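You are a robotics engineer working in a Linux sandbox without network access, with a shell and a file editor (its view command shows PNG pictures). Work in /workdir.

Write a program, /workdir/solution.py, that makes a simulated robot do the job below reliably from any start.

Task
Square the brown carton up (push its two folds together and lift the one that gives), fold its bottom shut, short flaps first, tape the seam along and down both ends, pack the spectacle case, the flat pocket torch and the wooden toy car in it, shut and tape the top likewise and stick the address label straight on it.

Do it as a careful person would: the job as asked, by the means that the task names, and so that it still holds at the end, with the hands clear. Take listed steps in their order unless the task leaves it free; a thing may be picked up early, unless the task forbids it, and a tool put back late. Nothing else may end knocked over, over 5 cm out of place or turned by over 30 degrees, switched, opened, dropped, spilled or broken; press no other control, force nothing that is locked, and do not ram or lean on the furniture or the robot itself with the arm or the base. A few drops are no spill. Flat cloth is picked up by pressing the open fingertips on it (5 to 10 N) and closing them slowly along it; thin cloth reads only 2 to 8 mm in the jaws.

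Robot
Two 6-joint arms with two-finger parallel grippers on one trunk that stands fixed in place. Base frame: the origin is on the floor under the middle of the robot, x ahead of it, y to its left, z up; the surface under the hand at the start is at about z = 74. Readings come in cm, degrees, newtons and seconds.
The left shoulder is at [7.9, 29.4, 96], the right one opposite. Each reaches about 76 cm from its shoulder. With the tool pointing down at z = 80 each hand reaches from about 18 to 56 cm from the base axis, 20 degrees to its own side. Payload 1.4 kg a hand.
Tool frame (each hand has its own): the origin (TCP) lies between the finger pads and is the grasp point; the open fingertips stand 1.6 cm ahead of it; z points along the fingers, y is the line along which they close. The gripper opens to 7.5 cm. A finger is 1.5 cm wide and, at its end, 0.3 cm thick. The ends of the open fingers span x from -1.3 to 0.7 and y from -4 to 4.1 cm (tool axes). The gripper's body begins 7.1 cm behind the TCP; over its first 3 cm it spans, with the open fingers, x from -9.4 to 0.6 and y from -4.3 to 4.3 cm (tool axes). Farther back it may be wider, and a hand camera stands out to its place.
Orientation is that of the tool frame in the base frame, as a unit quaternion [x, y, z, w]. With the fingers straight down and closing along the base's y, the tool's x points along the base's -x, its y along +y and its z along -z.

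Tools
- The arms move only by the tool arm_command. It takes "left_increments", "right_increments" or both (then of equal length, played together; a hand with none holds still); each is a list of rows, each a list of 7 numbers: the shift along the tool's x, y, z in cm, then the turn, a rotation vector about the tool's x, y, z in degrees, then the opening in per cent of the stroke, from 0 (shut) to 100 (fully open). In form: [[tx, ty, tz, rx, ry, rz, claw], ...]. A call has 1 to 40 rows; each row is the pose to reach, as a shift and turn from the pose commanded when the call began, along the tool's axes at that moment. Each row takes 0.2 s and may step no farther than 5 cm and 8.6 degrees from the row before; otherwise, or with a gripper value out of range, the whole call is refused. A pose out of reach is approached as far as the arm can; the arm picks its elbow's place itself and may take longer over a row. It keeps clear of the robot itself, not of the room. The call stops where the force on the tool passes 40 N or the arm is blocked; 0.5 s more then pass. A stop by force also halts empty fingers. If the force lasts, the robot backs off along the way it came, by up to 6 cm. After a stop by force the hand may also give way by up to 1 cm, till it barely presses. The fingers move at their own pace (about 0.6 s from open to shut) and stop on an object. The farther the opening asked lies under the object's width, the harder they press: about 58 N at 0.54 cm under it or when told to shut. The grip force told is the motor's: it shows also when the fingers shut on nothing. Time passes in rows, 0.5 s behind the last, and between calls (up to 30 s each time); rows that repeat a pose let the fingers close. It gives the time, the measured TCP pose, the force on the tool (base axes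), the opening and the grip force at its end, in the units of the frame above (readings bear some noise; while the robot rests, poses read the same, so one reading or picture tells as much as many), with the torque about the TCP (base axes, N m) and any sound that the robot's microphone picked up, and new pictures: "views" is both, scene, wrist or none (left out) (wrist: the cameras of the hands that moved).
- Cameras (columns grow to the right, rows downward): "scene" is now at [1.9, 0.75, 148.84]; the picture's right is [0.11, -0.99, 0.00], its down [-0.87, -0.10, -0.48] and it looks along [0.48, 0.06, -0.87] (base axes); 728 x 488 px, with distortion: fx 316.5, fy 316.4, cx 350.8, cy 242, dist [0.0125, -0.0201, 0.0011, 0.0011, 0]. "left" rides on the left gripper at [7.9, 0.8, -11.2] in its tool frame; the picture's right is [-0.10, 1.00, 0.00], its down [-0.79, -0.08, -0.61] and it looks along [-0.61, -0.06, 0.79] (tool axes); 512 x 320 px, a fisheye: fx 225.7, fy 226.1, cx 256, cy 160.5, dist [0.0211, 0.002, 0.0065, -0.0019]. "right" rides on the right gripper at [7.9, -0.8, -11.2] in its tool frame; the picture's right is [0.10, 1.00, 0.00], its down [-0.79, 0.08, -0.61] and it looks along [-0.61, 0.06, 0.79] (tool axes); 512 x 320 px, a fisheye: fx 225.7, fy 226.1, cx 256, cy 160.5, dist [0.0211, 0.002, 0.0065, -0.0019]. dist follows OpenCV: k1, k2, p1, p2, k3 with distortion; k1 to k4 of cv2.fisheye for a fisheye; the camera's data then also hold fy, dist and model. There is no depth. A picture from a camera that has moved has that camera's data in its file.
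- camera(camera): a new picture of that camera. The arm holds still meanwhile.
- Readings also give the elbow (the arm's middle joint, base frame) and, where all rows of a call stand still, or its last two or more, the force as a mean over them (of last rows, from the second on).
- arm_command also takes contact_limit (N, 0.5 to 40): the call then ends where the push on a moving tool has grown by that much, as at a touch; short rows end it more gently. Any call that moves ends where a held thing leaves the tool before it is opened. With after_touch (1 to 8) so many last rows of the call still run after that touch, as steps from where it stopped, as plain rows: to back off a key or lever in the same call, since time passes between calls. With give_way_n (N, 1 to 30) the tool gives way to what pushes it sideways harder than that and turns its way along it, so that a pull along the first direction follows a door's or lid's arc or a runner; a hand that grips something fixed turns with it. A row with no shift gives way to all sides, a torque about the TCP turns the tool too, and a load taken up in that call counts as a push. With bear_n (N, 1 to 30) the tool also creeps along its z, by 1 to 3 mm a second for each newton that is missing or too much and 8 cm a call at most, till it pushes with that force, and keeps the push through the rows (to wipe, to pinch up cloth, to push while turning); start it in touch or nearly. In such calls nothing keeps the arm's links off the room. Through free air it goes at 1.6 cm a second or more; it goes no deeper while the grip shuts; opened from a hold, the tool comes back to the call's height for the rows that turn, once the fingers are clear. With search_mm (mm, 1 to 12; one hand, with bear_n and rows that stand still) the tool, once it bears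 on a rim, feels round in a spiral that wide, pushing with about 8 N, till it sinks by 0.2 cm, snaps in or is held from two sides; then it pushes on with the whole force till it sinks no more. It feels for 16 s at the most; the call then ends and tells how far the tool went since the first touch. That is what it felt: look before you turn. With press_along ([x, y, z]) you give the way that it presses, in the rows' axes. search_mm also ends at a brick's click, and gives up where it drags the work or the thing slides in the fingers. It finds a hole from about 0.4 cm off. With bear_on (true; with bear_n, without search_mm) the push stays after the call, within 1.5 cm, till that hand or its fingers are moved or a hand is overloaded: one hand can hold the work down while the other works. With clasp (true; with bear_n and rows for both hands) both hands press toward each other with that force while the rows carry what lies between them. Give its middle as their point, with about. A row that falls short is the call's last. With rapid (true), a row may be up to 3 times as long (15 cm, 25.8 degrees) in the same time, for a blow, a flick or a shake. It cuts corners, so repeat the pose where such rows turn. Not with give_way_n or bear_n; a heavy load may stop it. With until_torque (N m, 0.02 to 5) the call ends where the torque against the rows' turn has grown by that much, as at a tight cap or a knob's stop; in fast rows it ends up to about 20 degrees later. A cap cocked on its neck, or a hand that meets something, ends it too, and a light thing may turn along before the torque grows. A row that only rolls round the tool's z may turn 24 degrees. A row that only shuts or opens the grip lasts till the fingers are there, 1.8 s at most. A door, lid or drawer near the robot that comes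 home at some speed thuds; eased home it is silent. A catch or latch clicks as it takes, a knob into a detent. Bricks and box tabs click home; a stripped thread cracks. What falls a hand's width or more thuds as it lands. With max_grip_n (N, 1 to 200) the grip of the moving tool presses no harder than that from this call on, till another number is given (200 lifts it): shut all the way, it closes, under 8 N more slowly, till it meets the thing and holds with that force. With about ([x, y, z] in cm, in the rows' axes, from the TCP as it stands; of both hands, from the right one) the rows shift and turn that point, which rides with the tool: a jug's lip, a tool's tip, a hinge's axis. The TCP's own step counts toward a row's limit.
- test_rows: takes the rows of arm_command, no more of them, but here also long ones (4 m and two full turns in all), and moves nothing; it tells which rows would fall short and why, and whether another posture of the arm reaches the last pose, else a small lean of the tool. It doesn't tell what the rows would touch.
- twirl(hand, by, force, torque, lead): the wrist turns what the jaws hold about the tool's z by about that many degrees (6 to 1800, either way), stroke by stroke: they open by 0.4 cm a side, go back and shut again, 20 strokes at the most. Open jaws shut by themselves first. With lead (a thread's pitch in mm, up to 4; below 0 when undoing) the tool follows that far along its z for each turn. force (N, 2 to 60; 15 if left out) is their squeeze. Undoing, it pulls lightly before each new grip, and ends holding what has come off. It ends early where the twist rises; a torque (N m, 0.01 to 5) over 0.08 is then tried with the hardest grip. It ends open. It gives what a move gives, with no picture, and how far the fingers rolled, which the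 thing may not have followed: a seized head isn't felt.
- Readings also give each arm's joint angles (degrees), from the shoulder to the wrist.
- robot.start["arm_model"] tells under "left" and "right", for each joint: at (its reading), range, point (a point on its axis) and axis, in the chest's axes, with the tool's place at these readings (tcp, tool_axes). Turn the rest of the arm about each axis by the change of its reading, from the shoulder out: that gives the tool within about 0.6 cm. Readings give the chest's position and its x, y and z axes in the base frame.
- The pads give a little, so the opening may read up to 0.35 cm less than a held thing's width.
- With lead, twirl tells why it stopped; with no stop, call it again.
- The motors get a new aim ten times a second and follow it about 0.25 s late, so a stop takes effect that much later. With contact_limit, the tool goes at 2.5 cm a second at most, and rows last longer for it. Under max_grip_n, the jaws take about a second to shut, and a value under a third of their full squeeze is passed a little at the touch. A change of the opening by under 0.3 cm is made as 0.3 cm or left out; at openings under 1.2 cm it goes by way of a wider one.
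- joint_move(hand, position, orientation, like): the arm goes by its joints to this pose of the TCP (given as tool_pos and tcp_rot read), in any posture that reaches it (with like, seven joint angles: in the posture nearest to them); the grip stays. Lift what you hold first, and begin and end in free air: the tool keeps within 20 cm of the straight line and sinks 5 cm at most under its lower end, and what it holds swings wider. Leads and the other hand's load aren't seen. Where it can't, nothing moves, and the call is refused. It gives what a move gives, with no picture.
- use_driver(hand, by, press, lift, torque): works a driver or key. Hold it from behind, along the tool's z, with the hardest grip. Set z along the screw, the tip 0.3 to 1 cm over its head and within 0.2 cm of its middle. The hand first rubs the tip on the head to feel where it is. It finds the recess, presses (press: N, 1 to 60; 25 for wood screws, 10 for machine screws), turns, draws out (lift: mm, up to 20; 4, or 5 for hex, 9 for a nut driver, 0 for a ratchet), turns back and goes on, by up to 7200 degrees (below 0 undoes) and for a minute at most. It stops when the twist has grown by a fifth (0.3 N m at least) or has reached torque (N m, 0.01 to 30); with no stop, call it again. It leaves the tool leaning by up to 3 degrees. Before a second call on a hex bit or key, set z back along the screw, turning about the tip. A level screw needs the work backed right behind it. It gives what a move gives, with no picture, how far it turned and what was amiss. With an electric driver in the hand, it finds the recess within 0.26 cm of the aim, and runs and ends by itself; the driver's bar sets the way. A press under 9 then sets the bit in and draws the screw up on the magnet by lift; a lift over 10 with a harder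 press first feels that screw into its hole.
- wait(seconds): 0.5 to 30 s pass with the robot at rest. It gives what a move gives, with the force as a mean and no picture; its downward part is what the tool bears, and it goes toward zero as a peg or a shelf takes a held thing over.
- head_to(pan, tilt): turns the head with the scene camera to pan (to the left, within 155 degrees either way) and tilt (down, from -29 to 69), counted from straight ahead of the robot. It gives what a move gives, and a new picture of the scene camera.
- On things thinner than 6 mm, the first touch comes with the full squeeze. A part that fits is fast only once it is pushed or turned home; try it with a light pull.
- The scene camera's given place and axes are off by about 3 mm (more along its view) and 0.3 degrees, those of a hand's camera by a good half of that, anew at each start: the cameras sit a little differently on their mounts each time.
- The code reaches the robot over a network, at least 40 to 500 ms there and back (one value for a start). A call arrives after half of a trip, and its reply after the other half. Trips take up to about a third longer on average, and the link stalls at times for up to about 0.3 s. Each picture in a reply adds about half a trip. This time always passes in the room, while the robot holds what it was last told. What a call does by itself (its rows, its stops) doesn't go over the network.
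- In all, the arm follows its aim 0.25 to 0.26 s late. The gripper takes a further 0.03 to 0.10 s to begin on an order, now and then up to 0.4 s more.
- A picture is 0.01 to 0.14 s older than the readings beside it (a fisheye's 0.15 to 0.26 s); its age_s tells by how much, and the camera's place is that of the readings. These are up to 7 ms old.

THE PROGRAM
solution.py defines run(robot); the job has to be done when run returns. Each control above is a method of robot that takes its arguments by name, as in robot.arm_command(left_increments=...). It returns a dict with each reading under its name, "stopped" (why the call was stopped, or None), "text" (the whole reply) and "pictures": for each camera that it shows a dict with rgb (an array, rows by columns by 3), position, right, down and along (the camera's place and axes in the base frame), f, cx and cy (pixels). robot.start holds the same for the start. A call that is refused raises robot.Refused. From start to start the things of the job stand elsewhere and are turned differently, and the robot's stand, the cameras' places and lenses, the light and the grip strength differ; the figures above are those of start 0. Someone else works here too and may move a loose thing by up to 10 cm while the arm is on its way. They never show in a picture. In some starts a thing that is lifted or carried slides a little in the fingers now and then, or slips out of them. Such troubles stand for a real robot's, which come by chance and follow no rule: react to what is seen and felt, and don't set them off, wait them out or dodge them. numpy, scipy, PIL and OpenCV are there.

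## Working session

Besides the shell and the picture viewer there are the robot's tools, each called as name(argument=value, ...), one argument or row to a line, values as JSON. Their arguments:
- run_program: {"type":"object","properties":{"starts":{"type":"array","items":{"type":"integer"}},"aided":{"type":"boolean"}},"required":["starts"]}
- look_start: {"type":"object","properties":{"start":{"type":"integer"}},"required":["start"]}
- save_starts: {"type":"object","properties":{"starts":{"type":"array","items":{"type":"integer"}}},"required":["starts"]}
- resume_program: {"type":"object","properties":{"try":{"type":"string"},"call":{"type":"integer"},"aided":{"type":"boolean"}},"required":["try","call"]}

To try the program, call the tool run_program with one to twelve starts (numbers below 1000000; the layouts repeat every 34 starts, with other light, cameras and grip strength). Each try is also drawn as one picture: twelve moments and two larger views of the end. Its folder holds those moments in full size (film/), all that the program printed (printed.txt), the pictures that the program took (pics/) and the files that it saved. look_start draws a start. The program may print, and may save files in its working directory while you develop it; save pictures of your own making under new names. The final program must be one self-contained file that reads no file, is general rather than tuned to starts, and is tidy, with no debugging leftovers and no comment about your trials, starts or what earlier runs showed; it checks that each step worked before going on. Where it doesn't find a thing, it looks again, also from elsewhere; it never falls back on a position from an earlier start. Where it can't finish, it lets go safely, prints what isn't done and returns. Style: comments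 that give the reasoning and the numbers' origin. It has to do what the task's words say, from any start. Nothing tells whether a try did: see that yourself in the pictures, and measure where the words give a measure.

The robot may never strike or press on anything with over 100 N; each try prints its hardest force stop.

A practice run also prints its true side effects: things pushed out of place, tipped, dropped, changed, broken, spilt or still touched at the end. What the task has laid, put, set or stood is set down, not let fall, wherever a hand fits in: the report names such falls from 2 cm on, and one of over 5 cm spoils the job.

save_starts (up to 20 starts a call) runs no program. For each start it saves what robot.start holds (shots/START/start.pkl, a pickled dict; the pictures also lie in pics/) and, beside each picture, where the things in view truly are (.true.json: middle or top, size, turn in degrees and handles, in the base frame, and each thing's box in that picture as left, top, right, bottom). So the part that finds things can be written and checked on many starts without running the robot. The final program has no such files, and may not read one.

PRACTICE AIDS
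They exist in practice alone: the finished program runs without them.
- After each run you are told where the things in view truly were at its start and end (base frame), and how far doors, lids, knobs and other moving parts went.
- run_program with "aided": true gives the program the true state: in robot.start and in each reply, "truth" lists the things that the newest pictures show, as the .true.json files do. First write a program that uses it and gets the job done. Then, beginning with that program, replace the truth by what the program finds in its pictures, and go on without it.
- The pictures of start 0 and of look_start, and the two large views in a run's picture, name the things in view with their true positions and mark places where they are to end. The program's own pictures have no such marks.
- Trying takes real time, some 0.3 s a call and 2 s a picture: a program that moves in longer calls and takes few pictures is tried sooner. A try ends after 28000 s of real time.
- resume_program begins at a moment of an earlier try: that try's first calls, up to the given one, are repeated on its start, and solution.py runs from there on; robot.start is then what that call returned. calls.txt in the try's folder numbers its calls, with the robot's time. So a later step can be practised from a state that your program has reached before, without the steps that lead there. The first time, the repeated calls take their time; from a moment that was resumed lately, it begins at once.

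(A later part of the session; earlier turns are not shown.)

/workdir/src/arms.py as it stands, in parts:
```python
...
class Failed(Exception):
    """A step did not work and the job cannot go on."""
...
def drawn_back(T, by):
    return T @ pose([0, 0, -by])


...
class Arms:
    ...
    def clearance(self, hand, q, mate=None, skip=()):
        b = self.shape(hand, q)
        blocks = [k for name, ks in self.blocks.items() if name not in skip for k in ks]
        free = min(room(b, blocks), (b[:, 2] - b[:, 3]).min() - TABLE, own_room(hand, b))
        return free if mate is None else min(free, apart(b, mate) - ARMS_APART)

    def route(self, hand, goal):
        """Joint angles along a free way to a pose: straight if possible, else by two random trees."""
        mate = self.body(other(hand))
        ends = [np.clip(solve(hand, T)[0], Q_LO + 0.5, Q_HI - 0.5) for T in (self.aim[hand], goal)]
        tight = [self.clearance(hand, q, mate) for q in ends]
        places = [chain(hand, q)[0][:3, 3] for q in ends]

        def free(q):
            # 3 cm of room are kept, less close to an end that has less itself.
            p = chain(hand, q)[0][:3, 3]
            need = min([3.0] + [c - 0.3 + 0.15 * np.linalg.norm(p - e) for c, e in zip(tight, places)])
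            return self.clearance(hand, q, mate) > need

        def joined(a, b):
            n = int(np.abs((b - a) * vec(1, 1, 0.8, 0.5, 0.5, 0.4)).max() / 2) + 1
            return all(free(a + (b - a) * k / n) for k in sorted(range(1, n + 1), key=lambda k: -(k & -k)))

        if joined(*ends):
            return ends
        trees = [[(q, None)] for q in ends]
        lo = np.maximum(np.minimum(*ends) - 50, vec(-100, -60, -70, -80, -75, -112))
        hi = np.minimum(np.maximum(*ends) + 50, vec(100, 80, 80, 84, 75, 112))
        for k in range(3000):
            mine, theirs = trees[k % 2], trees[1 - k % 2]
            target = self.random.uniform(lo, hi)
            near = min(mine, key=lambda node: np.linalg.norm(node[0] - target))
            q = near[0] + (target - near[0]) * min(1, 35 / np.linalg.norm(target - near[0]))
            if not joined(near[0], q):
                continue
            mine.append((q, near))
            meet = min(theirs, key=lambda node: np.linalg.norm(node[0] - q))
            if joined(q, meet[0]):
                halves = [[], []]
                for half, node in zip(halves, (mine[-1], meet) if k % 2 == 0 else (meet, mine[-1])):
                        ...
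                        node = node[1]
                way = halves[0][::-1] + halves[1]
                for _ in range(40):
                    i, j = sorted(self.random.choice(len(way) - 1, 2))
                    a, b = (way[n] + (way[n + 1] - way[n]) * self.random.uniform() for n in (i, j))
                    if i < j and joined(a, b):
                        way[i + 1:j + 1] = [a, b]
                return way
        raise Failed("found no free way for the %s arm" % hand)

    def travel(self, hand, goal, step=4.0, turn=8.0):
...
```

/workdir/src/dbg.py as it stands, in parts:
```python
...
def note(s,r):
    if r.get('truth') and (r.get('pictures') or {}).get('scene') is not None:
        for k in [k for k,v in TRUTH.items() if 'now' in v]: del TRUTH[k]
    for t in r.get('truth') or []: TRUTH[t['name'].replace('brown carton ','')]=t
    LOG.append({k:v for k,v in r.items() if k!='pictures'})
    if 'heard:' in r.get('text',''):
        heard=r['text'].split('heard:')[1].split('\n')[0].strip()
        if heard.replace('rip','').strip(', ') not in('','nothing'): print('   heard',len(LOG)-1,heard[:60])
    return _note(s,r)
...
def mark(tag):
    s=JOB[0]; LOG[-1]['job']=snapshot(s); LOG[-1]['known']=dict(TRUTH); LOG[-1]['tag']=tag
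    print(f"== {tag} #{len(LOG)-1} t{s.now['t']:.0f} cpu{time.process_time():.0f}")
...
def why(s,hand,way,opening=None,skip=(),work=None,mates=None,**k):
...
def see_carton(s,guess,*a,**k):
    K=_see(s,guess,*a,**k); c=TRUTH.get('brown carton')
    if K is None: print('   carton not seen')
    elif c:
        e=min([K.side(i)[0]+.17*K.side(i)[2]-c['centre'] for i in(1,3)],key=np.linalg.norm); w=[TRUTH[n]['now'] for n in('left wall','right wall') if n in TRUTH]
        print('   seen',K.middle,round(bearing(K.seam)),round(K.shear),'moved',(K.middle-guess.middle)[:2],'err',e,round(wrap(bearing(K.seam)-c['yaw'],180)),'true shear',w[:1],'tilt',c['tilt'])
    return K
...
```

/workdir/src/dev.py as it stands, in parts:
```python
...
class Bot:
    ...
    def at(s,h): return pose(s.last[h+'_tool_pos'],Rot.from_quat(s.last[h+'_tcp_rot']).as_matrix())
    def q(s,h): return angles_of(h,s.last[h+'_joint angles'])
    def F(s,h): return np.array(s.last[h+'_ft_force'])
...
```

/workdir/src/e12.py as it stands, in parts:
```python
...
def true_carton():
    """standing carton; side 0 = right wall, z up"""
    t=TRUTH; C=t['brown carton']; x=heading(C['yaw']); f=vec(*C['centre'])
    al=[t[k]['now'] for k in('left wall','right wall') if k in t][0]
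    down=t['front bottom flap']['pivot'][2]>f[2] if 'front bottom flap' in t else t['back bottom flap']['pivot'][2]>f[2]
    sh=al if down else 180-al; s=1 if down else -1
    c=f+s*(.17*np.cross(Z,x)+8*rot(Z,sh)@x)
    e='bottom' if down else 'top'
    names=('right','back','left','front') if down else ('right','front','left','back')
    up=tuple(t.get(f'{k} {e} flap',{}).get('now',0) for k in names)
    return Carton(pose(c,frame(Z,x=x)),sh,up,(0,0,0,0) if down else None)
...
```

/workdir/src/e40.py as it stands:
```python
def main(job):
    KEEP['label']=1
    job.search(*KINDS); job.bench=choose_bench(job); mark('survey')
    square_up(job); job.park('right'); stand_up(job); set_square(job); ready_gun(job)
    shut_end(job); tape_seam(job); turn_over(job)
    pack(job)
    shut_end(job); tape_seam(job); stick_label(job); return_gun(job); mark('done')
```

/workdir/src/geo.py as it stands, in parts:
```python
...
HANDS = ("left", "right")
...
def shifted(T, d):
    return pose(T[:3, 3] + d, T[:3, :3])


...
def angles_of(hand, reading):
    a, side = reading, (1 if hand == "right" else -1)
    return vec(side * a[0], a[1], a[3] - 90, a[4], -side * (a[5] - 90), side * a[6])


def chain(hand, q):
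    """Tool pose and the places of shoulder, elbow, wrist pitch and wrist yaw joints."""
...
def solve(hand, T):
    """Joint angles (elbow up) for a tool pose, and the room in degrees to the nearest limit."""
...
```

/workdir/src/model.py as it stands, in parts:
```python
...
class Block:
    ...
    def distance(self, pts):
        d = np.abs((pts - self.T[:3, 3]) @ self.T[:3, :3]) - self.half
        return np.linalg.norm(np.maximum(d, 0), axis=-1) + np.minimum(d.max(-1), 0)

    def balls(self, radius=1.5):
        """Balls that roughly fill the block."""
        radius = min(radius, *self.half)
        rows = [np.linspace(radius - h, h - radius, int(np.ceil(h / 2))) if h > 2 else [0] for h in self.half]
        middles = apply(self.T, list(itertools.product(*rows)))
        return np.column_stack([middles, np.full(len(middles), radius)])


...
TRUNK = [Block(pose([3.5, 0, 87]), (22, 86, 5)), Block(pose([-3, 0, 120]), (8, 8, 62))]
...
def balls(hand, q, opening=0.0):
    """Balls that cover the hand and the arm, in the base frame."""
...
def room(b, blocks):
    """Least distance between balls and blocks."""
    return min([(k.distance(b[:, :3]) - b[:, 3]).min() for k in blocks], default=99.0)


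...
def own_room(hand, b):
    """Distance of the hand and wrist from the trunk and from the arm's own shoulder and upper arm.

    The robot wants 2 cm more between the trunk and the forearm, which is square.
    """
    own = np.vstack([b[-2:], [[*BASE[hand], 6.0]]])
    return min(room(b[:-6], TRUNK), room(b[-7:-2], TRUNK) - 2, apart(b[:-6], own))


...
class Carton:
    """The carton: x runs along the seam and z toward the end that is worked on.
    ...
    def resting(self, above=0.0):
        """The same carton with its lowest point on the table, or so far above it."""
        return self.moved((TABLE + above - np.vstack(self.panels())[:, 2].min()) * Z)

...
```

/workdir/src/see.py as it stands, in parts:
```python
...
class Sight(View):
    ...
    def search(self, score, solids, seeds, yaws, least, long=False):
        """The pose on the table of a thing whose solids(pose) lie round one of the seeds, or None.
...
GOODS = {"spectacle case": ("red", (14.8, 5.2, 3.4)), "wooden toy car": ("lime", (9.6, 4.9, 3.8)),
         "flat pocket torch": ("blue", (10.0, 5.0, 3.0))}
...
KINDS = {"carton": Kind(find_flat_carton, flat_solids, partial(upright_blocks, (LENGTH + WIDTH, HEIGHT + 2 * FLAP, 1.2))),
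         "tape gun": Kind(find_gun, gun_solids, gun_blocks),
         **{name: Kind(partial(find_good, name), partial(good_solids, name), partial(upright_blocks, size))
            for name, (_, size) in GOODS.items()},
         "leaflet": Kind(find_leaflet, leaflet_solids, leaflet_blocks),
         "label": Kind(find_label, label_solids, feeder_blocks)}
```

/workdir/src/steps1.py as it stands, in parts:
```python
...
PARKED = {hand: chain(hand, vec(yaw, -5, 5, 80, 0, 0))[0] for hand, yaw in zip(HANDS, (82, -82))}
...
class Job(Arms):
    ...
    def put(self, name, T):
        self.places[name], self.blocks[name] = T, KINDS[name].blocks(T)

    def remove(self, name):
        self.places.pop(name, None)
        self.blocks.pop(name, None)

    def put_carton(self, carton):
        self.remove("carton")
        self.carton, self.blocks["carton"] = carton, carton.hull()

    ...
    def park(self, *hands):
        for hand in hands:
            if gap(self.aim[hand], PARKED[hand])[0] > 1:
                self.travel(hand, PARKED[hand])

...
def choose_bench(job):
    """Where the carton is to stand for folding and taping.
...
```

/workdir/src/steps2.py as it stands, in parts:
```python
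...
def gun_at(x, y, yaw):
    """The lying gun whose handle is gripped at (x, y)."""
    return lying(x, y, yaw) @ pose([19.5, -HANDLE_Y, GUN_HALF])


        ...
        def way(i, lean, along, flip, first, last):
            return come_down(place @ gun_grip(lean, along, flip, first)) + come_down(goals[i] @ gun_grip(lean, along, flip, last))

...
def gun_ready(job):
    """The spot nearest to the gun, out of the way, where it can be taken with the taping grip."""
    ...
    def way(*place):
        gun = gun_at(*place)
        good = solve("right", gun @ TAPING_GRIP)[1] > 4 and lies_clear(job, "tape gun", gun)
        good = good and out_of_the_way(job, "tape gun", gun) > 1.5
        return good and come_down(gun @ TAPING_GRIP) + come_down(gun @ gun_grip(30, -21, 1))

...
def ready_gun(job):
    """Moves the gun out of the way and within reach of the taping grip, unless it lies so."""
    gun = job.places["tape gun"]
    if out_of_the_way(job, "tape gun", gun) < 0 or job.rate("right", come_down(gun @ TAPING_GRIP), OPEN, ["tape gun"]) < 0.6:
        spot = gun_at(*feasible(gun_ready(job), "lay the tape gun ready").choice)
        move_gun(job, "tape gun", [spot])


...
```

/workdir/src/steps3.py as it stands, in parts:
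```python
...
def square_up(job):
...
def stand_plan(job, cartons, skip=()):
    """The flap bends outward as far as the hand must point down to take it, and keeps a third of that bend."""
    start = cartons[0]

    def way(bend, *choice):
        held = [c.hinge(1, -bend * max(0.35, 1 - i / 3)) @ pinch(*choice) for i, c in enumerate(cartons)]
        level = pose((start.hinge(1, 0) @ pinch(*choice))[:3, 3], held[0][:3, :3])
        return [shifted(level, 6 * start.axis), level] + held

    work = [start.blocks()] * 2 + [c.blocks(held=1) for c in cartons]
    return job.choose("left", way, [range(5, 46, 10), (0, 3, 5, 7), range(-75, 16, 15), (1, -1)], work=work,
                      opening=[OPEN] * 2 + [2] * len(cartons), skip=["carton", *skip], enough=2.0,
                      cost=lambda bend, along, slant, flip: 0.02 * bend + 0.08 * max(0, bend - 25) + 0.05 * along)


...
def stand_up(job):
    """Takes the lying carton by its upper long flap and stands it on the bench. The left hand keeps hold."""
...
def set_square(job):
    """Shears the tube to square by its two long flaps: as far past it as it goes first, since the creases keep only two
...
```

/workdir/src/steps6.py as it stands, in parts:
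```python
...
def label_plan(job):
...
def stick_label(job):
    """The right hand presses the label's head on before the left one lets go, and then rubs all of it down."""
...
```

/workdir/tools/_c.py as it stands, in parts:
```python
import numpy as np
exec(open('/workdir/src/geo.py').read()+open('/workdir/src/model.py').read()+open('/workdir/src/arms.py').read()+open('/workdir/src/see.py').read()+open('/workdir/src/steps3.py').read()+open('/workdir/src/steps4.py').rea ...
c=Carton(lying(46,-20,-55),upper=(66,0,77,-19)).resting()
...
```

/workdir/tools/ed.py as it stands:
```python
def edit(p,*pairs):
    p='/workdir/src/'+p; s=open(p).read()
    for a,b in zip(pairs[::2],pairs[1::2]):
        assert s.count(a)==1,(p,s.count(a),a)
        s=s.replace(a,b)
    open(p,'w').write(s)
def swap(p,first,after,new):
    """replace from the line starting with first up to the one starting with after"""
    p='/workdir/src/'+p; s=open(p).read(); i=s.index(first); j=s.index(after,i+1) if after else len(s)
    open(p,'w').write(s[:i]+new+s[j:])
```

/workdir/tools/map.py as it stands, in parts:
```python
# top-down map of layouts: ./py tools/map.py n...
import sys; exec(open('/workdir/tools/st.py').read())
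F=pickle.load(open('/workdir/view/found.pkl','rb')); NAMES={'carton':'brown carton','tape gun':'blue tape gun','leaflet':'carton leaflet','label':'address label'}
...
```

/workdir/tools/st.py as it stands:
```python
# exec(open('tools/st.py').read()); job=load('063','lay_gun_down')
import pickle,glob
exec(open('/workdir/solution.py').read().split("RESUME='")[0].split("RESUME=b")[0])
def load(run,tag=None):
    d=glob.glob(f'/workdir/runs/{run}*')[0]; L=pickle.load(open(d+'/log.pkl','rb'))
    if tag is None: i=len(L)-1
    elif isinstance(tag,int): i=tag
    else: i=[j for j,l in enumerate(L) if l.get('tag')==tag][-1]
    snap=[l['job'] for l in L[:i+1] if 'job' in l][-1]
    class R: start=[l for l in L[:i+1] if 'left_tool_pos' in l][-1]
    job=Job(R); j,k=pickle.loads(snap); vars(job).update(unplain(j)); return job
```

```bash
cd /workdir && ./py - <<'E'
exec(open('/workdir/tools/st.py').read())
L=pickle.load(open('runs/066_start3/log.pkl','rb'))
for i in range(26,38):
    t={x['name'].replace('brown carton ',''):x for x in L[i].get('truth') or []}
    g=lambda k:round(t[k]['now']) if k in t else '-'
    c=t.get('brown carton',{}); print(i,c.get('centre'),c.get('yaw'),c.get('tilt'),g('left wall'),g('back bottom flap'),t.get('back bottom flap',{}).get('centre'),L[i].get('left_grip_width'))
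rows=[]
for d in sorted(glob.glob('/workdir/runs/0[456]*')):
    try: L=pickle.load(open(d+'/log.pkl','rb'))
    except Exception: continue
    for i,r in enumerate(L):
        for h in HANDS:
            if h+'_cmd' in r:
                q=angles_of(h,r[h+'_joint angles']); b=balls(h,q)
                d_=TRUNK[0].distance(b[:,:3])-b[:,3]
                if d_.min()<4.5 or 'leant' in r['text'] or "robot's body" in r['text']: rows.append((round(d_.min(),1),d[-11:],i,h[0],int(d_.argmin())-len(b),d_[[-8,-7,-3,-4]].round(1).tolist(),b[d_.argmin(),:3].round().tolist(),'LEANT' if 'leant' in r['text'] else '', 'BODY' if "robot's body" in r['text'] else ''))
for r in sorted(rows)[:25]: print(*r)
print([r for r in rows if r[-1] or r[-2]])
E
```

```text
26 [47.0, -17.4, 74.2] -90.0 0 40 0 [37.8, -29.7, 84.7] None
27 [47.6, -17.9, 74.5] -87.0 2 46 0 [39.3, -29.4, 86.7] 7.49
28 [52.2, -17.7, 74.2] -86.0 0 44 -1 [43.9, -29.9, 85.6] 0.0
29 [52.2, -17.7, 74.2] -86.0 0 44 -1 [43.9, -29.9, 85.6] 7.49
30 [52.2, -17.7, 74.2] -86.0 0 44 -1 [43.9, -29.9, 85.6] 7.49
31 [52.2, -17.7, 74.2] -86.0 0 44 -1 [43.9, -29.9, 85.6] 7.49
32 [52.2, -17.7, 74.2] -86.0 0 44 -1 [43.9, -29.9, 85.6] None
33 [52.2, -17.7, 74.2] -86.0 0 44 -1 [43.9, -29.9, 85.6] 7.49
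34 [52.2, -17.7, 74.2] -86.0 0 44 -1 [43.9, -29.9, 85.6] None
35 [52.2, -17.7, 74.2] -86.0 0 44 -1 [43.9, -29.9, 85.6] 7.49
36 [52.0, -17.7, 74.3] -86.0 1 43 -2 [43.9, -29.9, 86.0] 0.26
37 [38.9, -12.5, 87.3] -57.0 92 30 3 [53.4, -19.5, 96.4] 0.26
1.3 /062_start3 1 l -11 [8.3, 2.9, 8.4, 13.8] [17.0, -3.0, 94.0]  
1.4 /059_start3 39 l -11 [8.3, 2.8, 8.2, 13.6] [18.0, -4.0, 94.0]  
1.6 /066_start3 33 l -3 [7.1, 1.6, 1.6, 4.8] [19.0, -5.0, 93.0] LEANT BODY
1.7 066_start14 91 l -7 [8.5, 1.7, 4.0, 8.1] [20.0, -6.0, 92.0]  
2.0 /057_start3 56 l -7 [10.0, 2.0, 6.3, 11.5] [19.0, 2.0, 94.0]  
2.0 /057_start3 57 l -7 [10.1, 2.0, 6.4, 11.6] [19.0, 2.0, 95.0]  
2.1 /044_start0 7 l -9 [18.6, 15.4, 16.0, 18.0] [19.0, 3.0, 89.0]  
2.1 /044_start0 8 l -9 [18.6, 15.4, 15.9, 17.9] [19.0, 3.0, 89.0]  
2.1 /064_start3 55 l -11 [9.3, 4.4, 6.7, 8.9] [14.0, -26.0, 96.0]  
2.2 /058_start3 4 l -7 [10.2, 2.2, 7.0, 12.1] [17.0, 0.0, 96.0]  
2.2 /066_start0 7 l -9 [18.7, 15.5, 16.0, 17.9] [19.0, 3.0, 89.0]  
2.3 /066_start0 8 l -9 [18.7, 15.4, 15.9, 17.9] [19.0, 3.0, 88.0]  
2.4 /057_start3 51 l -7 [10.4, 2.4, 6.7, 11.9] [19.0, 2.0, 95.0]  
2.5 /060_start3 10 l -11 [9.1, 3.2, 8.1, 13.3] [19.0, -6.0, 94.0]  
2.5 /060_start3 20 l -11 [9.0, 3.2, 8.1, 13.3] [19.0, -6.0, 94.0]  
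2.5 /061_start3 14 l -11 [9.1, 3.2, 8.1, 13.3] [19.0, -6.0, 94.0]  
2.6 /059_start3 67 l -11 [9.7, 3.8, 6.1, 8.5] [17.0, -25.0, 96.0]  
2.6 /059_start3 73 l -11 [9.9, 3.9, 6.3, 8.8] [17.0, -25.0, 96.0]  
2.6 /061_start3 25 l -11 [9.1, 3.2, 8.1, 13.3] [19.0, -6.0, 94.0]  
2.7 /061_start3 15 l -11 [9.3, 3.3, 8.2, 13.4] [19.0, -6.0, 94.0]  
2.8 /059_start3 72 l -11 [10.0, 4.0, 6.4, 8.8] [17.0, -25.0, 96.0]  
2.8 /060_start3 2 l -11 [9.3, 3.3, 8.2, 13.4] [19.0, -6.0, 94.0]  
2.8 /061_start3 2 l -11 [9.4, 3.4, 8.3, 13.4] [19.0, -6.0, 94.0]  
2.9 /060_start3 12 l -11 [9.5, 3.4, 8.3, 13.4] [19.0, -6.0, 94.0]  
2.9 /061_start3 26 l -11 [9.5, 3.5, 8.3, 13.4] [19.0, -6.0, 94.0]  
[(np.float64(1.6), '/066_start3', 33, 'l', -3, [7.1, 1.6, 1.6, 4.8], [19.0, -5.0, 93.0], 'LEANT', 'BODY'), (np.float64(5.0), '/066_start3', 35, 'l', -3, [12.0, 6.6, 5.0, 5.7], [24.0, -5.0, 92.0], 'LEANT', '')]
```

```bash
cd /workdir && python3 - <<'E'
exec(open('/workdir/tools/ed.py').read())
edit('model.py','room(b[-7:-2], TRUNK) - 2','room(b[-5:-2], TRUNK) - 2')
edit('steps3.py','range(5, 46, 10), (0, 3, 5, 7)','range(5, 36, 10), (0, 3, 5, 7)')
open('/workdir/src/e43.py','w').write('''def main(job):
    job.search(*KINDS); job.bench=choose_bench(job); mark('survey')
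    square_up(job); job.park('right'); stand_up(job); set_square(job); ready_gun(job)
''')
E
./build e43; time timeout 570 ./py tools/dry.py -h
```

```text
0: cpu 16 46 -23 -57 moves 2 slid 50 -22 -90 | 1: cpu 2 46 -23 -57 moves 1 | 2: cpu 152 46 -23 -57 moves 3 slid 47 -22 -90 slid 47 -26 -80 slid 50 -30 -90 | 3: cpu 5 46 -23 -57 moves 1 slid 50 -22 -90 | 4: cpu 23 46 -23 -57 moves 2 slid 50 -26 -90 | 5: cpu 3 46 -23 -57 moves 3 | 6: cpu 61 46 -23 -57 moves 3 slid 40 -26 -120 | 7: cpu 129 46 -23 -57 moves 2 | 8: cpu 2 47 -23 -56 moves 2 | 9: cpu 61 41 -25 -60 moves 2 slid 40 -18 -120 | 10: cpu 3 46 -23 -57 moves 2 | 11: cpu 2 46 -23 -57 moves 3 | 12: cpu 18 38 -26 -63 moves 4 slid 38 -10 -120 | 13: cpu 3 46 -23 -57 moves 2 | 14: cpu 2 47 -23 -56 moves 1 | 15: cpu 35 46 -23 -57 moves 3 slid 44 -26 -110 | 16: cpu 2 46 -23 -57 moves 2 | 17: cpu 12 46 -23 -57 moves 2 slid 50 -22 -90 | 18: cpu 2 47 -23 -56 moves 1 | 19: cpu 9 46 -23 -57 moves 1 slid 50 -18 -90 | 20: cpu 6 46 -23 -57 moves 1 slid 50 -18 -90 | 21: cpu 3 46 -23 -57 moves 2 | 22: cpu 44 43 -24 -59 moves 3 slid 38 -30 -120 | 23: cpu 28 46 -23 -57 moves 2 slid 50 -30 -90 | 24: cpu 2 46 -23 -57 moves 2 | 25: cpu 58 42 -25 -60 moves 3 slid 44 -22 -100 slid 44 -30 -110 | 26: cpu 35 46 -23 -57 moves 3 slid 47 -30 -100 | 27: cpu 14 46 -23 -57 moves 2 slid 47 -22 -110 | 28: cpu 42 45 -23 -58 moves 2 slid 47 -30 -100 | 29: cpu 10 46 -23 -57 moves 1 slid 50 -22 -90 | 30: cpu 12 46 -23 -57 moves 2 slid 50 -22 -90 | 31: cpu 76 44 -24 -58 moves 1 slid 47 -30 -80 | 32: cpu 3 46 -23 -57 moves 3 | 33: cpu 37 43 -24 -59 moves 2 slid 40 -22 -120
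slide the carton l label@1 r reach@0 => 2:-1.9 
slide the carton l label@0 r reach@6 => 2:-1.0 
reach the carton's folds l flat pocket torch@1 r own@1 => 6:0.1 
reach the carton's folds l flat pocket torch@6 r reach@0 => 7:-1.1 
stand the carton up l own@0 => 7:0.2 9:-0.0 33:0.2 
move the flat pocket torch  => 8:0.2 
stand the carton up l q3@0 => 12:-1.1 
margin left arrive => 12:-2.0 
stand the carton up l work6/ball11@9 => 22:-0.6 
move the tape gun r reach@0 => 23:0.2 
slide the carton l label@6 r q3@0 => 25:-0.4 
stand the carton up l reach@8 => 31:-0.4 
real	7m49.635s
user	14m51.762s
sys	0m0.838s
```

```bash
cd /workdir && ./build e40; timeout 500 ./py tools/dry.py -v 13 32 | grep -E 'label|FAILED|^[0-9]' | cut -c1-260; sed -n 2196,2202p solution.py
```

```text
13: t818 calls 348 cpu 23 bench 46 -23 -57 moves 4
   plan 2.0 reach the label (1, 0, 0, 20) l q3=-76@0=2.4
   FAILED Failed('found no free way for the left arm') ['stick_label:2231', 'lay_label:2200', 'travel:624', 'rows_to:632', 'route:619']
32: t864 calls 371 cpu 24 bench 46 -23 -57 moves 6
   plan 2.0 reach the label (-1, 0, 0, 20) l reach@1=3.9
   FAILED Failed('found no free way for the left arm') ['stick_label:2231', 'lay_label:2200', 'travel:624', 'rows_to:632', 'route:619']
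    """Peels the label off its feeder and lays it on the carton, where it slides freely till it is pressed."""
    job.search("label")
    label, plan = job.places["label"], feasible(label_plan(job), "reach the label", -2.5)
    job.opening["left"] = 4
    job.travel("left", plan.way[0])
    if job.find("label", job.look()) and differ(job.places["label"], label, 1.2, 6):
        raise Missed("the label has moved")
```

```bash
cd /workdir && cat > src/e44.py <<'E'
def main(job):
    job.search(*KINDS); job.bench=choose_bench(job)
    for n in GOODS: job.remove(n)
    job.put_carton(Carton(job.bench,90,None,None).resting()); job.put('tape gun',gun_at(*gun_ready(job).choice))
    if os.environ.get('D'):
        p=label_plan(job); job.opening['left']=4; q=solve('left',p.way[0])[0]; print(q,job.clearance('left',q),why(job,'left',p.way[:1],4),p.way[0][:3,3])
        for t in np.linspace(0,.3,7): qq=q+(solve('left',PARKED['left'])[0]-q)*t; print(round(t,2),chain('left',qq)[0][:3,3],why(job,'left',[chain('left',qq)[0]],4),round(job.clearance('left',qq),1))
    stick_label(job)
E
./build e44; D=1 ./py tools/dry.py -v 13 32 | cut -c1-200
```

```text
13: t8 calls 4 cpu 10 bench 46 -23 -57 moves 0
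   [-42.1  72.7   3.5 -76.2  42.   90. ] 2.793846251044877 l q3=-76@0=2.4 [57.   3.3 81.5]
   0.0 [57.   3.3 81.5] l q3=-76@0=2.4 2.8
   0.05 [60.4  7.9 82.5] l label@0=0.9 0.9
   0.1 [63.2 13.1 83.4] l label@0=0.5 0.5
   0.15 [65.1 18.7 84.3] l label@0=1.1 1.1
   0.2 [66.2 24.5 85.3] l label@0=5.2 5.2
   0.25 [66.4 30.6 86.2] l q5=67@0=10.1 9.5
   0.3 [65.7 36.5 87.2] l q5=63@0=11.0 10.4
   plan 2.0 reach the label (1, 0, 0, 20) l q3=-76@0=2.4
   FAILED Failed('found no free way for the left arm') ['stick_label:2231', 'lay_label:2200', 'travel:624', 'rows_to:632', 'route:619']
32: t8 calls 4 cpu 12 bench 46 -23 -57 moves 0
   [-34.6  79.6 -16.1 -63.6  44.  -90. ] 2.793846251044869 l label@0=2.8 [65.6 -1.  81.5]
   0.0 [65.6 -1.  81.5] l label@0=2.8 2.8
   0.05 [68.9  4.3 82.4] l label@0=0.4 0.4
   0.1 [71.4 10.2 83.3] l label@0=3.5 3.5
   0.15 [73.  16.4 84.2] l label@0=2.2 2.2
   0.2 [73.6 22.8 85.1] l label@0=5.0 5.0
   0.25 [73.2 29.2 86.1] l reach@0=7.9 8.7
   0.3 [71.9 35.6 87.1] l reach@0=8.1 9.9
   plan 2.0 reach the label (-1, 0, 0, 20) l reach@1=3.9
   FAILED Failed('found no free way for the left arm') ['stick_label:2231', 'lay_label:2200', 'travel:624', 'rows_to:632', 'route:619']
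```

```bash
cd /workdir && python3 - <<'E'
exec(open('/workdir/tools/ed.py').read())
edit('arms.py','''        trees = [[(q, None)] for q in ends]
''','''        trees = [[(q, None)] for q in ends]
        for tree, T in zip(trees, (self.aim[hand], goal)):
            # From a tight spot, the way out is mostly upward or backward.
            for q, margin in (solve(hand, shifted(drawn_back(T, back), up * Z)) for back in (0, 6) for up in (5, 14)):
                if margin > 0 and joined(tree[0][0], q):
                    tree.append((q, tree[0]))
''','''            target = self.random.uniform(lo, hi)
''','''            target = theirs[k // 2][0] if k < 2 * len(theirs) and k < 10 else self.random.uniform(lo, hi)
''')
E
./build e44; ./py tools/dry.py | cut -c1-200; ./build e40
```

```text
FAILED Failed('found no free way for the left arm') l:2205', 'travel:629', 'rows_to:637', 'route:624'] => 13 32 
```

```bash
cd /workdir && python3 - <<'E'
exec(open('/workdir/tools/ed.py').read())
edit('arms.py','def route(self, hand, goal):','def route(self, hand, goal, keep=3.0):',
'''            # 3 cm of room are kept, less close to an end that has less itself.''','''            # Less room has to do close to an end that has less itself.''',
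'need = min([3.0] + [c - 0.3','need = min([keep] + [c - 0.9 / keep',
'for k in range(3000):','for k in range(1200):',
'''        raise Failed("found no free way for the %s arm" % hand)
''','''        if keep > 1:
            return self.route(hand, goal, keep / 2)
        raise Failed("found no free way for the %s arm" % hand)
''')
E
./build e44; ./py tools/dry.py 13 32 5 18| cut -c1-200; ./build e40
```

```text
(no output)
```

run_program(
  starts=[0,3,8,14,9,1],
  aided=true,
)

```text
start 0: the program ran to its end; ended at 610 s after 188 calls; force stops 6, the hardest at 52 N; side effects: none; picture: runs/069_start0/film.png
truly, at the start (base frame, cm): brown carton middle [37.0, -12.0, 74.2], turned -90.0 degrees; spectacle case middle [32.8, 26.2, 75.7], turned -44.0 degrees; brown carton inside top [32.5, -12.0, 82.3], turned -90.0 degrees; flat pocket torch middle [51.1, 25.9, 75.5], turned 157.0 degrees; wooden toy car middle [27.4, 6.9, 75.9], turned -165.0 degrees; address label middle [56.5, 13.0, 81.5], turned -90.0 degrees; brown carton left bottom flap middle [28.3, -9.0, 74.8], turned to 0.0 degrees (shut 90.0, open 0.0); brown carton front bottom flap middle [27.9, -12.0, 74.2], turned to 0.0 degrees (shut 90.0, open 0.0); brown carton left wall middle [37.0, -9.0, 74.8], turned to 2.0 degrees (shut 90.0, open 0.0); brown carton back bottom flap middle [27.9, -28.0, 75.1], turned to 0.0 degrees (shut 90.0, open 0.0); label feeder middle [59.1, 13.0, 77.7], turned -90.0 degrees; brown carton left top flap middle [45.7, -9.0, 74.8], turned to 0.0 degrees (shut 90.0, open 0.0); brown carton back wall middle [37.0, -28.0, 75.1], turned to 178.0 degrees (shut 90.0, open 0.0); brown carton front top flap middle [46.1, -12.0, 74.2],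 turned to 0.0 degrees (shut 90.0, open 0.0); brown carton back top flap middle [46.1, -28.0, 75.1], turned to 0.0 degrees (shut 90.0, open 0.0)
truly, at the end (base frame, cm): spectacle case middle [32.8, 26.2, 75.7], turned -44.0 degrees; flat pocket torch middle [51.1, 25.9, 75.5], turned 157.0 degrees; wooden toy car middle [25.2, 12.6, 75.9], turned -125.0 degrees; address label middle [56.7, 12.0, 81.5], turned -89.0 degrees; blue tape gun middle [40.1, -62.2, 76.9], turned 8.0 degrees
truly, parts that move: brown carton left bottom flap turns from 90 (shut) to 0 (open) degrees: 0 at the start, 0 to 0 on the way, 0 at the end; brown carton front bottom flap turns from 90 (shut) to 0 (open) degrees: 0 at the start, 0 to 0 on the way, 0 at the end; brown carton left wall turns from 90 (shut) to 0 (open) degrees: 2 at the start, 2 to 2 on the way, 2 at the end; brown carton back bottom flap turns from 90 (shut) to 0 (open) degrees: 0 at the start, 0 to 0 on the way, 0 at the end; brown carton left top flap turns from 90 (shut) to 0 (open) degrees: 0 at the start, 0 to 0 on the way, 0 at the end; brown carton back wall turns from 90 (shut) to 0 (open) degrees: 178 at the start, 178 to 178 on the way, 178 at the end; brown carton front top flap turns from 90 (shut) to 0 (open) degrees: 0 at the start, 0 to 0.1 on the way, 0.1 at the end; brown carton back top flap turns from 90 (shut) to 0 (open) degrees: 0 at the start, 0 to 0 on the way, 0 at the end

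start 3: the program ran to its end; ended at 538 s after 297 calls; force stops 0; side effects: none; picture: runs/069_start3/film.png
truly, at the start (base frame, cm): brown carton middle [47.0, -17.0, 74.2], turned -90.0 degrees; spectacle case middle [41.6, 19.4, 75.7], turned -20.0 degrees; brown carton inside top [42.5, -17.0, 82.3], turned -90.0 degrees; flat pocket torch middle [54.1, 8.8, 75.5], turned -91.0 degrees; wooden toy car middle [31.1, 7.2, 75.9], turned 86.0 degrees; address label middle [66.5, 8.0, 81.5], turned -90.0 degrees; brown carton front bottom flap middle [37.9, -17.0, 74.2], turned to 0.0 degrees (shut 90.0, open 0.0); brown carton left bottom flap middle [38.3, -14.0, 74.8], turned to 0.0 degrees (shut 90.0, open 0.0); brown carton back bottom flap middle [37.9, -33.0, 75.1], turned to 0.0 degrees (shut 90.0, open 0.0); brown carton left wall middle [47.0, -14.0, 74.8], turned to 2.0 degrees (shut 90.0, open 0.0); brown carton back wall middle [47.0, -33.0, 75.1], turned to 178.0 degrees (shut 90.0, open 0.0); brown carton left top flap middle [55.7, -14.0, 74.8], turned to 0.0 degrees (shut 90.0, open 0.0); brown carton front top flap middle [56.1, -17.0, 74.2], turned to 0.0 degrees (shut 90.0, open 0.0); brown carton back top flap middle [56.1, -33.0, 75.1], turned to 0.0 degrees (shut 90.0, open 0.0)
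truly, at the end (base frame, cm): brown carton middle [50.1, -8.2, 74.2], turned -90.0 degrees; spectacle case middle [41.6, 19.4, 75.7], turned -20.0 degrees; flat pocket torch middle [55.1, 24.0, 75.5], turned -91.0 degrees; wooden toy car middle [31.1, 7.2, 75.9], turned 86.0 degrees; address label middle [66.5, 8.0, 81.5], turned -90.0 degrees
truly, parts that move: brown carton front bottom flap turns from 90 (shut) to 0 (open) degrees: 0 at the start, 0 to 0 on the way, 0 at the end; brown carton left bottom flap turns from 90 (shut) to 0 (open) degrees: 0 at the start, 0 to 0 on the way, 0 at the end; brown carton back bottom flap turns from 90 (shut) to 0 (open) degrees: 0 at the start, 0 to 0 on the way, 0 at the end; brown carton left wall turns from 90 (shut) to 0 (open) degrees: 2 at the start, 2 to 2 on the way, 2 at the end; brown carton back wall turns from 90 (shut) to 0 (open) degrees: 178 at the start, 178 to 178 on the way, 178 at the end; brown carton left top flap turns from 90 (shut) to 0 (open) degrees: 0 at the start, -1.5 to 0.4 on the way, -1 at the end; brown carton front top flap turns from 90 (shut) to 0 (open) degrees: 0 at the start, 0 to 1.8 on the way, 0.3 at the end; brown carton back top flap turns from 90 (shut) to 0 (open) degrees: 0 at the start, 0 to 0 on the way, 0 at the end

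start 8: the program ran to its end; ended at 118 s after 49 calls; force stops 0; side effects: none; picture: runs/069_start8/film.png
truly, at the start (base frame, cm): brown carton middle [52.0, -17.0, 74.2], turned -90.0 degrees; spectacle case middle [45.7, 24.6, 75.7], turned 23.0 degrees; brown carton inside top [47.5, -17.0, 82.3], turned -90.0 degrees; flat pocket torch middle [55.4, -1.6, 75.5], turned -163.0 degrees; wooden toy car middle [50.3, 13.2, 75.9], turned -11.0 degrees; address label middle [71.5, 8.0, 81.5], turned -90.0 degrees; brown carton left bottom flap middle [43.3, -14.0, 74.8], turned to 0.0 degrees (shut 90.0, open 0.0); brown carton front bottom flap middle [42.9, -17.0, 74.2], turned to 0.0 degrees (shut 90.0, open 0.0); brown carton back bottom flap middle [42.9, -33.0, 75.1], turned to 0.0 degrees (shut 90.0, open 0.0); brown carton left wall middle [52.0, -14.0, 74.8], turned to 2.0 degrees (shut 90.0, open 0.0); brown carton back wall middle [52.0, -33.0, 75.1], turned to 178.0 degrees (shut 90.0, open 0.0); brown carton left top flap middle [60.7, -14.0, 74.8], turned to 0.0 degrees (shut 90.0, open 0.0); brown carton front top flap middle [61.1, -17.0, 74.2], turned to 0.0 degrees (shut 90.0, open 0.0); brown carton back top flap middle [61.1, -33.0, 75.1], turned to 0.0 degrees (shut 90.0, open 0.0)
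truly, at the end (base frame, cm): brown carton middle [52.5, -7.6, 74.2], turned -89.0 degrees; spectacle case middle [45.7, 24.6, 75.7], turned 23.0 degrees; brown carton inside top [48.0, -7.7, 82.3], turned -89.0 degrees; flat pocket torch middle [39.8, 5.5, 75.5], turned -179.0 degrees; wooden toy car middle [50.3, 13.2, 75.9], turned -11.0 degrees; brown carton left bottom flap middle [43.7, -4.8, 74.8], turned to -0.0 degrees (shut 90.0, open 0.0); brown carton front bottom flap middle [43.3, -7.8, 74.2], turned to 0.0 degrees (shut 90.0, open 0.0); brown carton left wall middle [52.4, -4.6, 74.8], turned to 2.0 degrees (shut 90.0, open 0.0); brown carton left top flap middle [61.1, -4.5, 74.8], turned to 0.0 degrees (shut 90.0, open 0.0); brown carton back bottom flap middle [43.6, -23.8, 75.1], turned to 0.0 degrees (shut 90.0, open 0.0); brown carton right bottom flap middle [44.0, -26.8, 74.5], turned to -0.0 degrees (shut 90.0, open 0.0); brown carton back wall middle [52.7, -23.6, 75.1], turned to 178.0 degrees (shut 90.0, open 0.0); brown carton right wall middle [52.8, -26.6, 74.5], turned to 2.0 degrees (shut 90.0, open 0.0); brown carton back top flap middle [61.9, -23.4, 75.1], turned to 0.0 degrees (shut 90.0, open 0.0)
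truly, parts that move: brown carton left bottom flap turns from 90 (shut) to 0 (open) degrees: 0 at the start, 0 to 0 on the way, -0 at the end; brown carton front bottom flap turns from 90 (shut) to 0 (open) degrees: 0 at the start, 0 to 0 on the way, 0 at the end; brown carton back bottom flap turns from 90 (shut) to 0 (open) degrees: 0 at the start, 0 to 0 on the way, 0 at the end; brown carton left wall turns from 90 (shut) to 0 (open) degrees: 2 at the start, 2 to 2 on the way, 2 at the end; brown carton back wall turns from 90 (shut) to 0 (open) degrees: 178 at the start, 178 to 178 on the way, 178 at the end; brown carton left top flap turns from 90 (shut) to 0 (open) degrees: 0 at the start, 0 to 0 on the way, 0 at the end; brown carton front top flap turns from 90 (shut) to 0 (open) degrees: 0 at the start, 0 to 0 on the way, 0 at the end; brown carton back top flap turns from 90 (shut) to 0 (open) degrees: 0 at the start, 0 to 0 on the way, 0 at the end

start 14: the program ran to its end; ended at 823 s after 310 calls; force stops 0; side effects: none; picture: runs/069_start14/film.png
truly, at the start (base frame, cm): brown carton middle [50.5, -13.2, 74.2], turned -97.0 degrees; spectacle case middle [51.3, 35.7, 75.7], turned 123.0 degrees; brown carton inside top [46.1, -12.7, 82.3], turned -97.0 degrees; flat pocket torch middle [54.3, 10.9, 75.5], turned 149.0 degrees; wooden toy car middle [41.7, 20.2, 75.9], turned -150.0 degrees; address label middle [67.1, 25.5, 81.5], turned -74.0 degrees; brown carton left bottom flap middle [42.2, -9.2, 74.8], turned to 0.0 degrees (shut 90.0, open 0.0); brown carton front bottom flap middle [41.5, -12.1, 74.2], turned to 0.0 degrees (shut 90.0, open 0.0); brown carton back bottom flap middle [39.6, -28.0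, 75.1], turned to 0.0 degrees (shut 90.0, open 0.0); brown carton left wall middle [50.9, -10.2, 74.8], turned to 2.0 degrees (shut 90.0, open 0.0); brown carton right bottom flap middle [39.6, -31.1, 74.5], turned to -0.0 degrees (shut 90.0, open 0.0); brown carton back wall middle [48.6, -29.1, 75.1], turned to 178.0 degrees (shut 90.0, open 0.0); brown carton left top flap middle [59.6, -11.3, 74.8], turned to 0.0 degrees (shut 90.0, open 0.0); brown carton front top flap middle [59.6, -14.3, 74.2], turned to 0.0 degrees (shut 90.0, open 0.0); brown carton back top flap middle [57.7, -30.2, 75.1], turned to 0.0 degrees (shut 90.0, open 0.0)
truly, at the end (base frame, cm): spectacle case middle [49.3, 42.3, 75.7], turned -173.0 degrees; brown carton inside top [53.1, 15.7, 82.3], turned -110.0 degrees; flat pocket torch middle [41.2, 30.5, 75.5], turned -144.0 degrees; wooden toy car middle [37.5, 18.7, 75.9], turned -86.0 degrees; address label middle [68.1, 28.6, 81.5], turned -81.0 degrees
truly, parts that move: brown carton left bottom flap turns from 90 (shut) to 0 (open) degrees: 0 at the start, 0 to 0.3 on the way, 0.3 at the end; brown carton front bottom flap turns from 90 (shut) to 0 (open) degrees: 0 at the start, 0 to 0 on the way, -0 at the end; brown carton back bottom flap turns from 90 (shut) to 0 (open) degrees: 0 at the start, 0 to 0.1 on the way, 0.1 at the end; brown carton left wall turns from 90 (shut) to 0 (open) degrees: 2 at the start, 2 to 2 on the way, 2 at the end; brown carton right bottom flap turns from 90 (shut) to 0 (open) degrees: -0 at the start, -0 to -0 on the way, -0 at the end; brown carton back wall turns from 90 (shut) to 0 (open) degrees: 178 at the start, 178 to 178 on the way, 178 at the end; brown carton left top flap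 turns from 90 (shut) to 0 (open) degrees: 0 at the start, 0 to 0.4 on the way, 0.3 at the end; brown carton front top flap turns from 90 (shut) to 0 (open) degrees: 0 at the start, 0 to 0 on the way, 0 at the end

start 9: the program ran to its end; ended at 738 s after 253 calls; force stops 2, the hardest at 40 N; side effects: none; picture: runs/069_start9/film.png
truly, at the start (base frame, cm): brown carton middle [34.7, -10.1, 74.2], turned -88.0 degrees; spectacle case middle [27.8, 28.4, 75.7], turned 161.0 degrees; brown carton inside top [30.3, -10.3, 82.3], turned -88.0 degrees; flat pocket torch middle [48.2, 21.3, 75.5], turned 55.0 degrees; wooden toy car middle [35.1, 13.2, 75.9], turned -26.0 degrees; address label middle [59.4, 11.4, 81.5], turned -82.0 degrees; brown carton left bottom flap middle [25.9, -7.4, 74.8], turned to 0.0 degrees (shut 90.0, open 0.0); brown carton front bottom flap middle [25.6, -10.4, 74.2], turned to 0.0 degrees (shut 90.0, open 0.0); brown carton left wall middle [34.6, -7.1, 74.8], turned to 2.0 degrees (shut 90.0, open 0.0); brown carton left top flap middle [43.4, -6.8, 74.8], turned to 0.0 degrees (shut 90.0, open 0.0); brown carton back bottom flap middle [26.2, -26.4, 75.1], turned to 0.0 degrees (shut 90.0, open 0.0); brown carton front top flap middle [43.9, -9.8, 74.2], turned to 0.0 degrees (shut 90.0, open 0.0); brown carton back wall middle [35.3, -26.1, 75.1], turned to 178.0 degrees (shut 90.0, open 0.0); label feeder middle [62.0, 11.8, 77.7], turned -82.0 degrees; brown carton back top flap middle [44.4, -25.8, 75.1], turned to 0.0 degrees (shut 90.0, open 0.0)
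truly, at the end (base frame, cm): spectacle case middle [27.8, 28.4, 75.7], turned 161.0 degrees; flat pocket torch middle [48.5, 24.1, 75.5], turned 29.0 degrees; wooden toy car middle [27.9, 15.6, 75.9], turned -121.0 degrees; address label middle [58.0, 11.1, 81.4], turned -80.0 degrees
truly, parts that move: brown carton left bottom flap turns from 90 (shut) to 0 (open) degrees: 0 at the start, 0 to 0 on the way, 0 at the end; brown carton front bottom flap turns from 90 (shut) to 0 (open) degrees: 0 at the start, 0 to 0 on the way, 0 at the end; brown carton left wall turns from 90 (shut) to 0 (open) degrees: 2 at the start, 2 to 2 on the way, 2 at the end; brown carton left top flap turns from 90 (shut) to 0 (open) degrees: 0 at the start, 0 to 0 on the way, 0 at the end; brown carton back bottom flap turns from 90 (shut) to 0 (open) degrees: 0 at the start, 0 to 0 on the way, 0 at the end; brown carton front top flap turns from 90 (shut) to 0 (open) degrees: 0 at the start, 0 to 0.1 on the way, 0 at the end; brown carton back wall turns from 90 (shut) to 0 (open) degrees: 178 at the start, 178 to 178 on the way, 178 at the end; brown carton back top flap turns from 90 (shut) to 0 (open) degrees: 0 at the start, 0 to 0 on the way, 0 at the end

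start 1: the program ran to its end; ended at 115 s after 57 calls; force stops 0; side effects: none; picture: runs/069_start1/film.png
truly, at the start (base frame, cm): brown carton middle [49.8, -10.0, 74.2], turned -83.0 degrees; spectacle case middle [57.0, 23.7, 75.7], turned -165.0 degrees; brown carton inside top [45.4, -10.5, 82.3], turned -83.0 degrees; flat pocket torch middle [46.6, 11.4, 75.5], turned -27.0 degrees; wooden toy car middle [31.8, 3.1, 75.9], turned -92.0 degrees; address label middle [66.5, 7.7, 81.5], turned -64.0 degrees; brown carton front bottom flap middle [40.7, -11.1, 74.2], turned to 0.0 degrees (shut 90.0, open 0.0); brown carton back bottom flap middle [42.6, -26.9, 75.1], turned to 0.0 degrees (shut 90.0, open 0.0); brown carton left bottom flap middle [40.8, -8.0, 74.8], turned to 0.0 degrees (shut 90.0, open 0.0); brown carton back wall middle [51.7, -25.9, 75.1], turned to 178.0 degrees (shut 90.0, open 0.0); brown carton left wall middle [49.4, -7.0, 74.8], turned to 2.0 degrees (shut 90.0, open 0.0); brown carton front top flap middle [58.9, -8.9, 74.2], turned to 0.0 degrees (shut 90.0, open 0.0); brown carton left top flap middle [58.1, -6.0, 74.8], turned to 0.0 degrees (shut 90.0, open 0.0); brown carton back top flap middle [60.7, -24.8, 75.1], turned to 0.0 degrees (shut 90.0, open 0.0); label feeder middle [68.9, 8.9, 77.7], turned -64.0 degrees; blue tape gun middle [45.8, -54.8, 76.9], turned 24.0 degrees
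truly, at the end (base frame, cm): brown carton middle [48.8, -4.1, 74.2], turned -86.0 degrees; spectacle case middle [57.0, 23.7, 75.7], turned -165.0 degrees; brown carton inside top [44.3, -4.4, 82.3], turned -86.0 degrees; flat pocket torch middle [45.5, 10.3, 75.5], turned -10.0 degrees; wooden toy car middle [31.8, 3.1, 75.9], turned -92.0 degrees; address label middle [66.5, 7.7, 81.5], turned -64.0 degrees; brown carton left wall middle [48.6, -1.1, 74.8], turned to 2.0 degrees (shut 90.0, open 0.0); brown carton left bottom flap middle [39.9, -1.7, 74.8], turned to 0.0 degrees (shut 90.0, open 0.0); brown carton left top flap middle [57.3, -0.6, 74.8], turned to 0.0 degrees (shut 90.0, open 0.0); brown carton front bottom flap middle [39.7, -4.7, 74.2], turned to 0.0 degrees (shut 90.0, open 0.0); brown carton front top flap middle [57.9, -3.5, 74.2], turned to 0.0 degrees (shut 90.0, open 0.0); label feeder middle [68.9, 8.9, 77.7], turned -64.0 degrees; brown carton back wall middle [49.8, -20.1, 75.1], turned to 178.0 degrees (shut 90.0, open 0.0); brown carton back bottom flap middle [40.7, -20.6, 75.1], turned to 0.0 degrees (shut 90.0, open 0.0); brown carton back top flap middle [58.9, -19.5, 75.1], turned to 0.0 degrees (shut 90.0, open 0.0); brown carton right wall middle [50.0, -23.1, 74.5], turned to 2.0 degrees (shut 90.0, open 0.0)
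truly, parts that move: brown carton front bottom flap turns from 90 (shut) to 0 (open) degrees: 0 at the start, 0 to 0 on the way, 0 at the end; brown carton back bottom flap turns from 90 (shut) to 0 (open) degrees: 0 at the start, 0 to 0 on the way, 0 at the end; brown carton left bottom flap turns from 90 (shut) to 0 (open) degrees: 0 at the start, 0 to 0 on the way, 0 at the end; brown carton back wall turns from 90 (shut) to 0 (open) degrees: 178 at the start, 178 to 178 on the way, 178 at the end; brown carton left wall turns from 90 (shut) to 0 (open) degrees: 2 at the start, 2 to 2 on the way, 2 at the end; brown carton front top flap turns from 90 (shut) to 0 (open) degrees: 0 at the start, 0 to 0 on the way, 0 at the end; brown carton left top flap turns from 90 (shut) to 0 (open) degrees: 0 at the start, 0 to 0 on the way, 0 at the end; brown carton back top flap turns from 90 (shut) to 0 (open) degrees: 0 at the start, 0 to 0 on the way, 0 at the end
```

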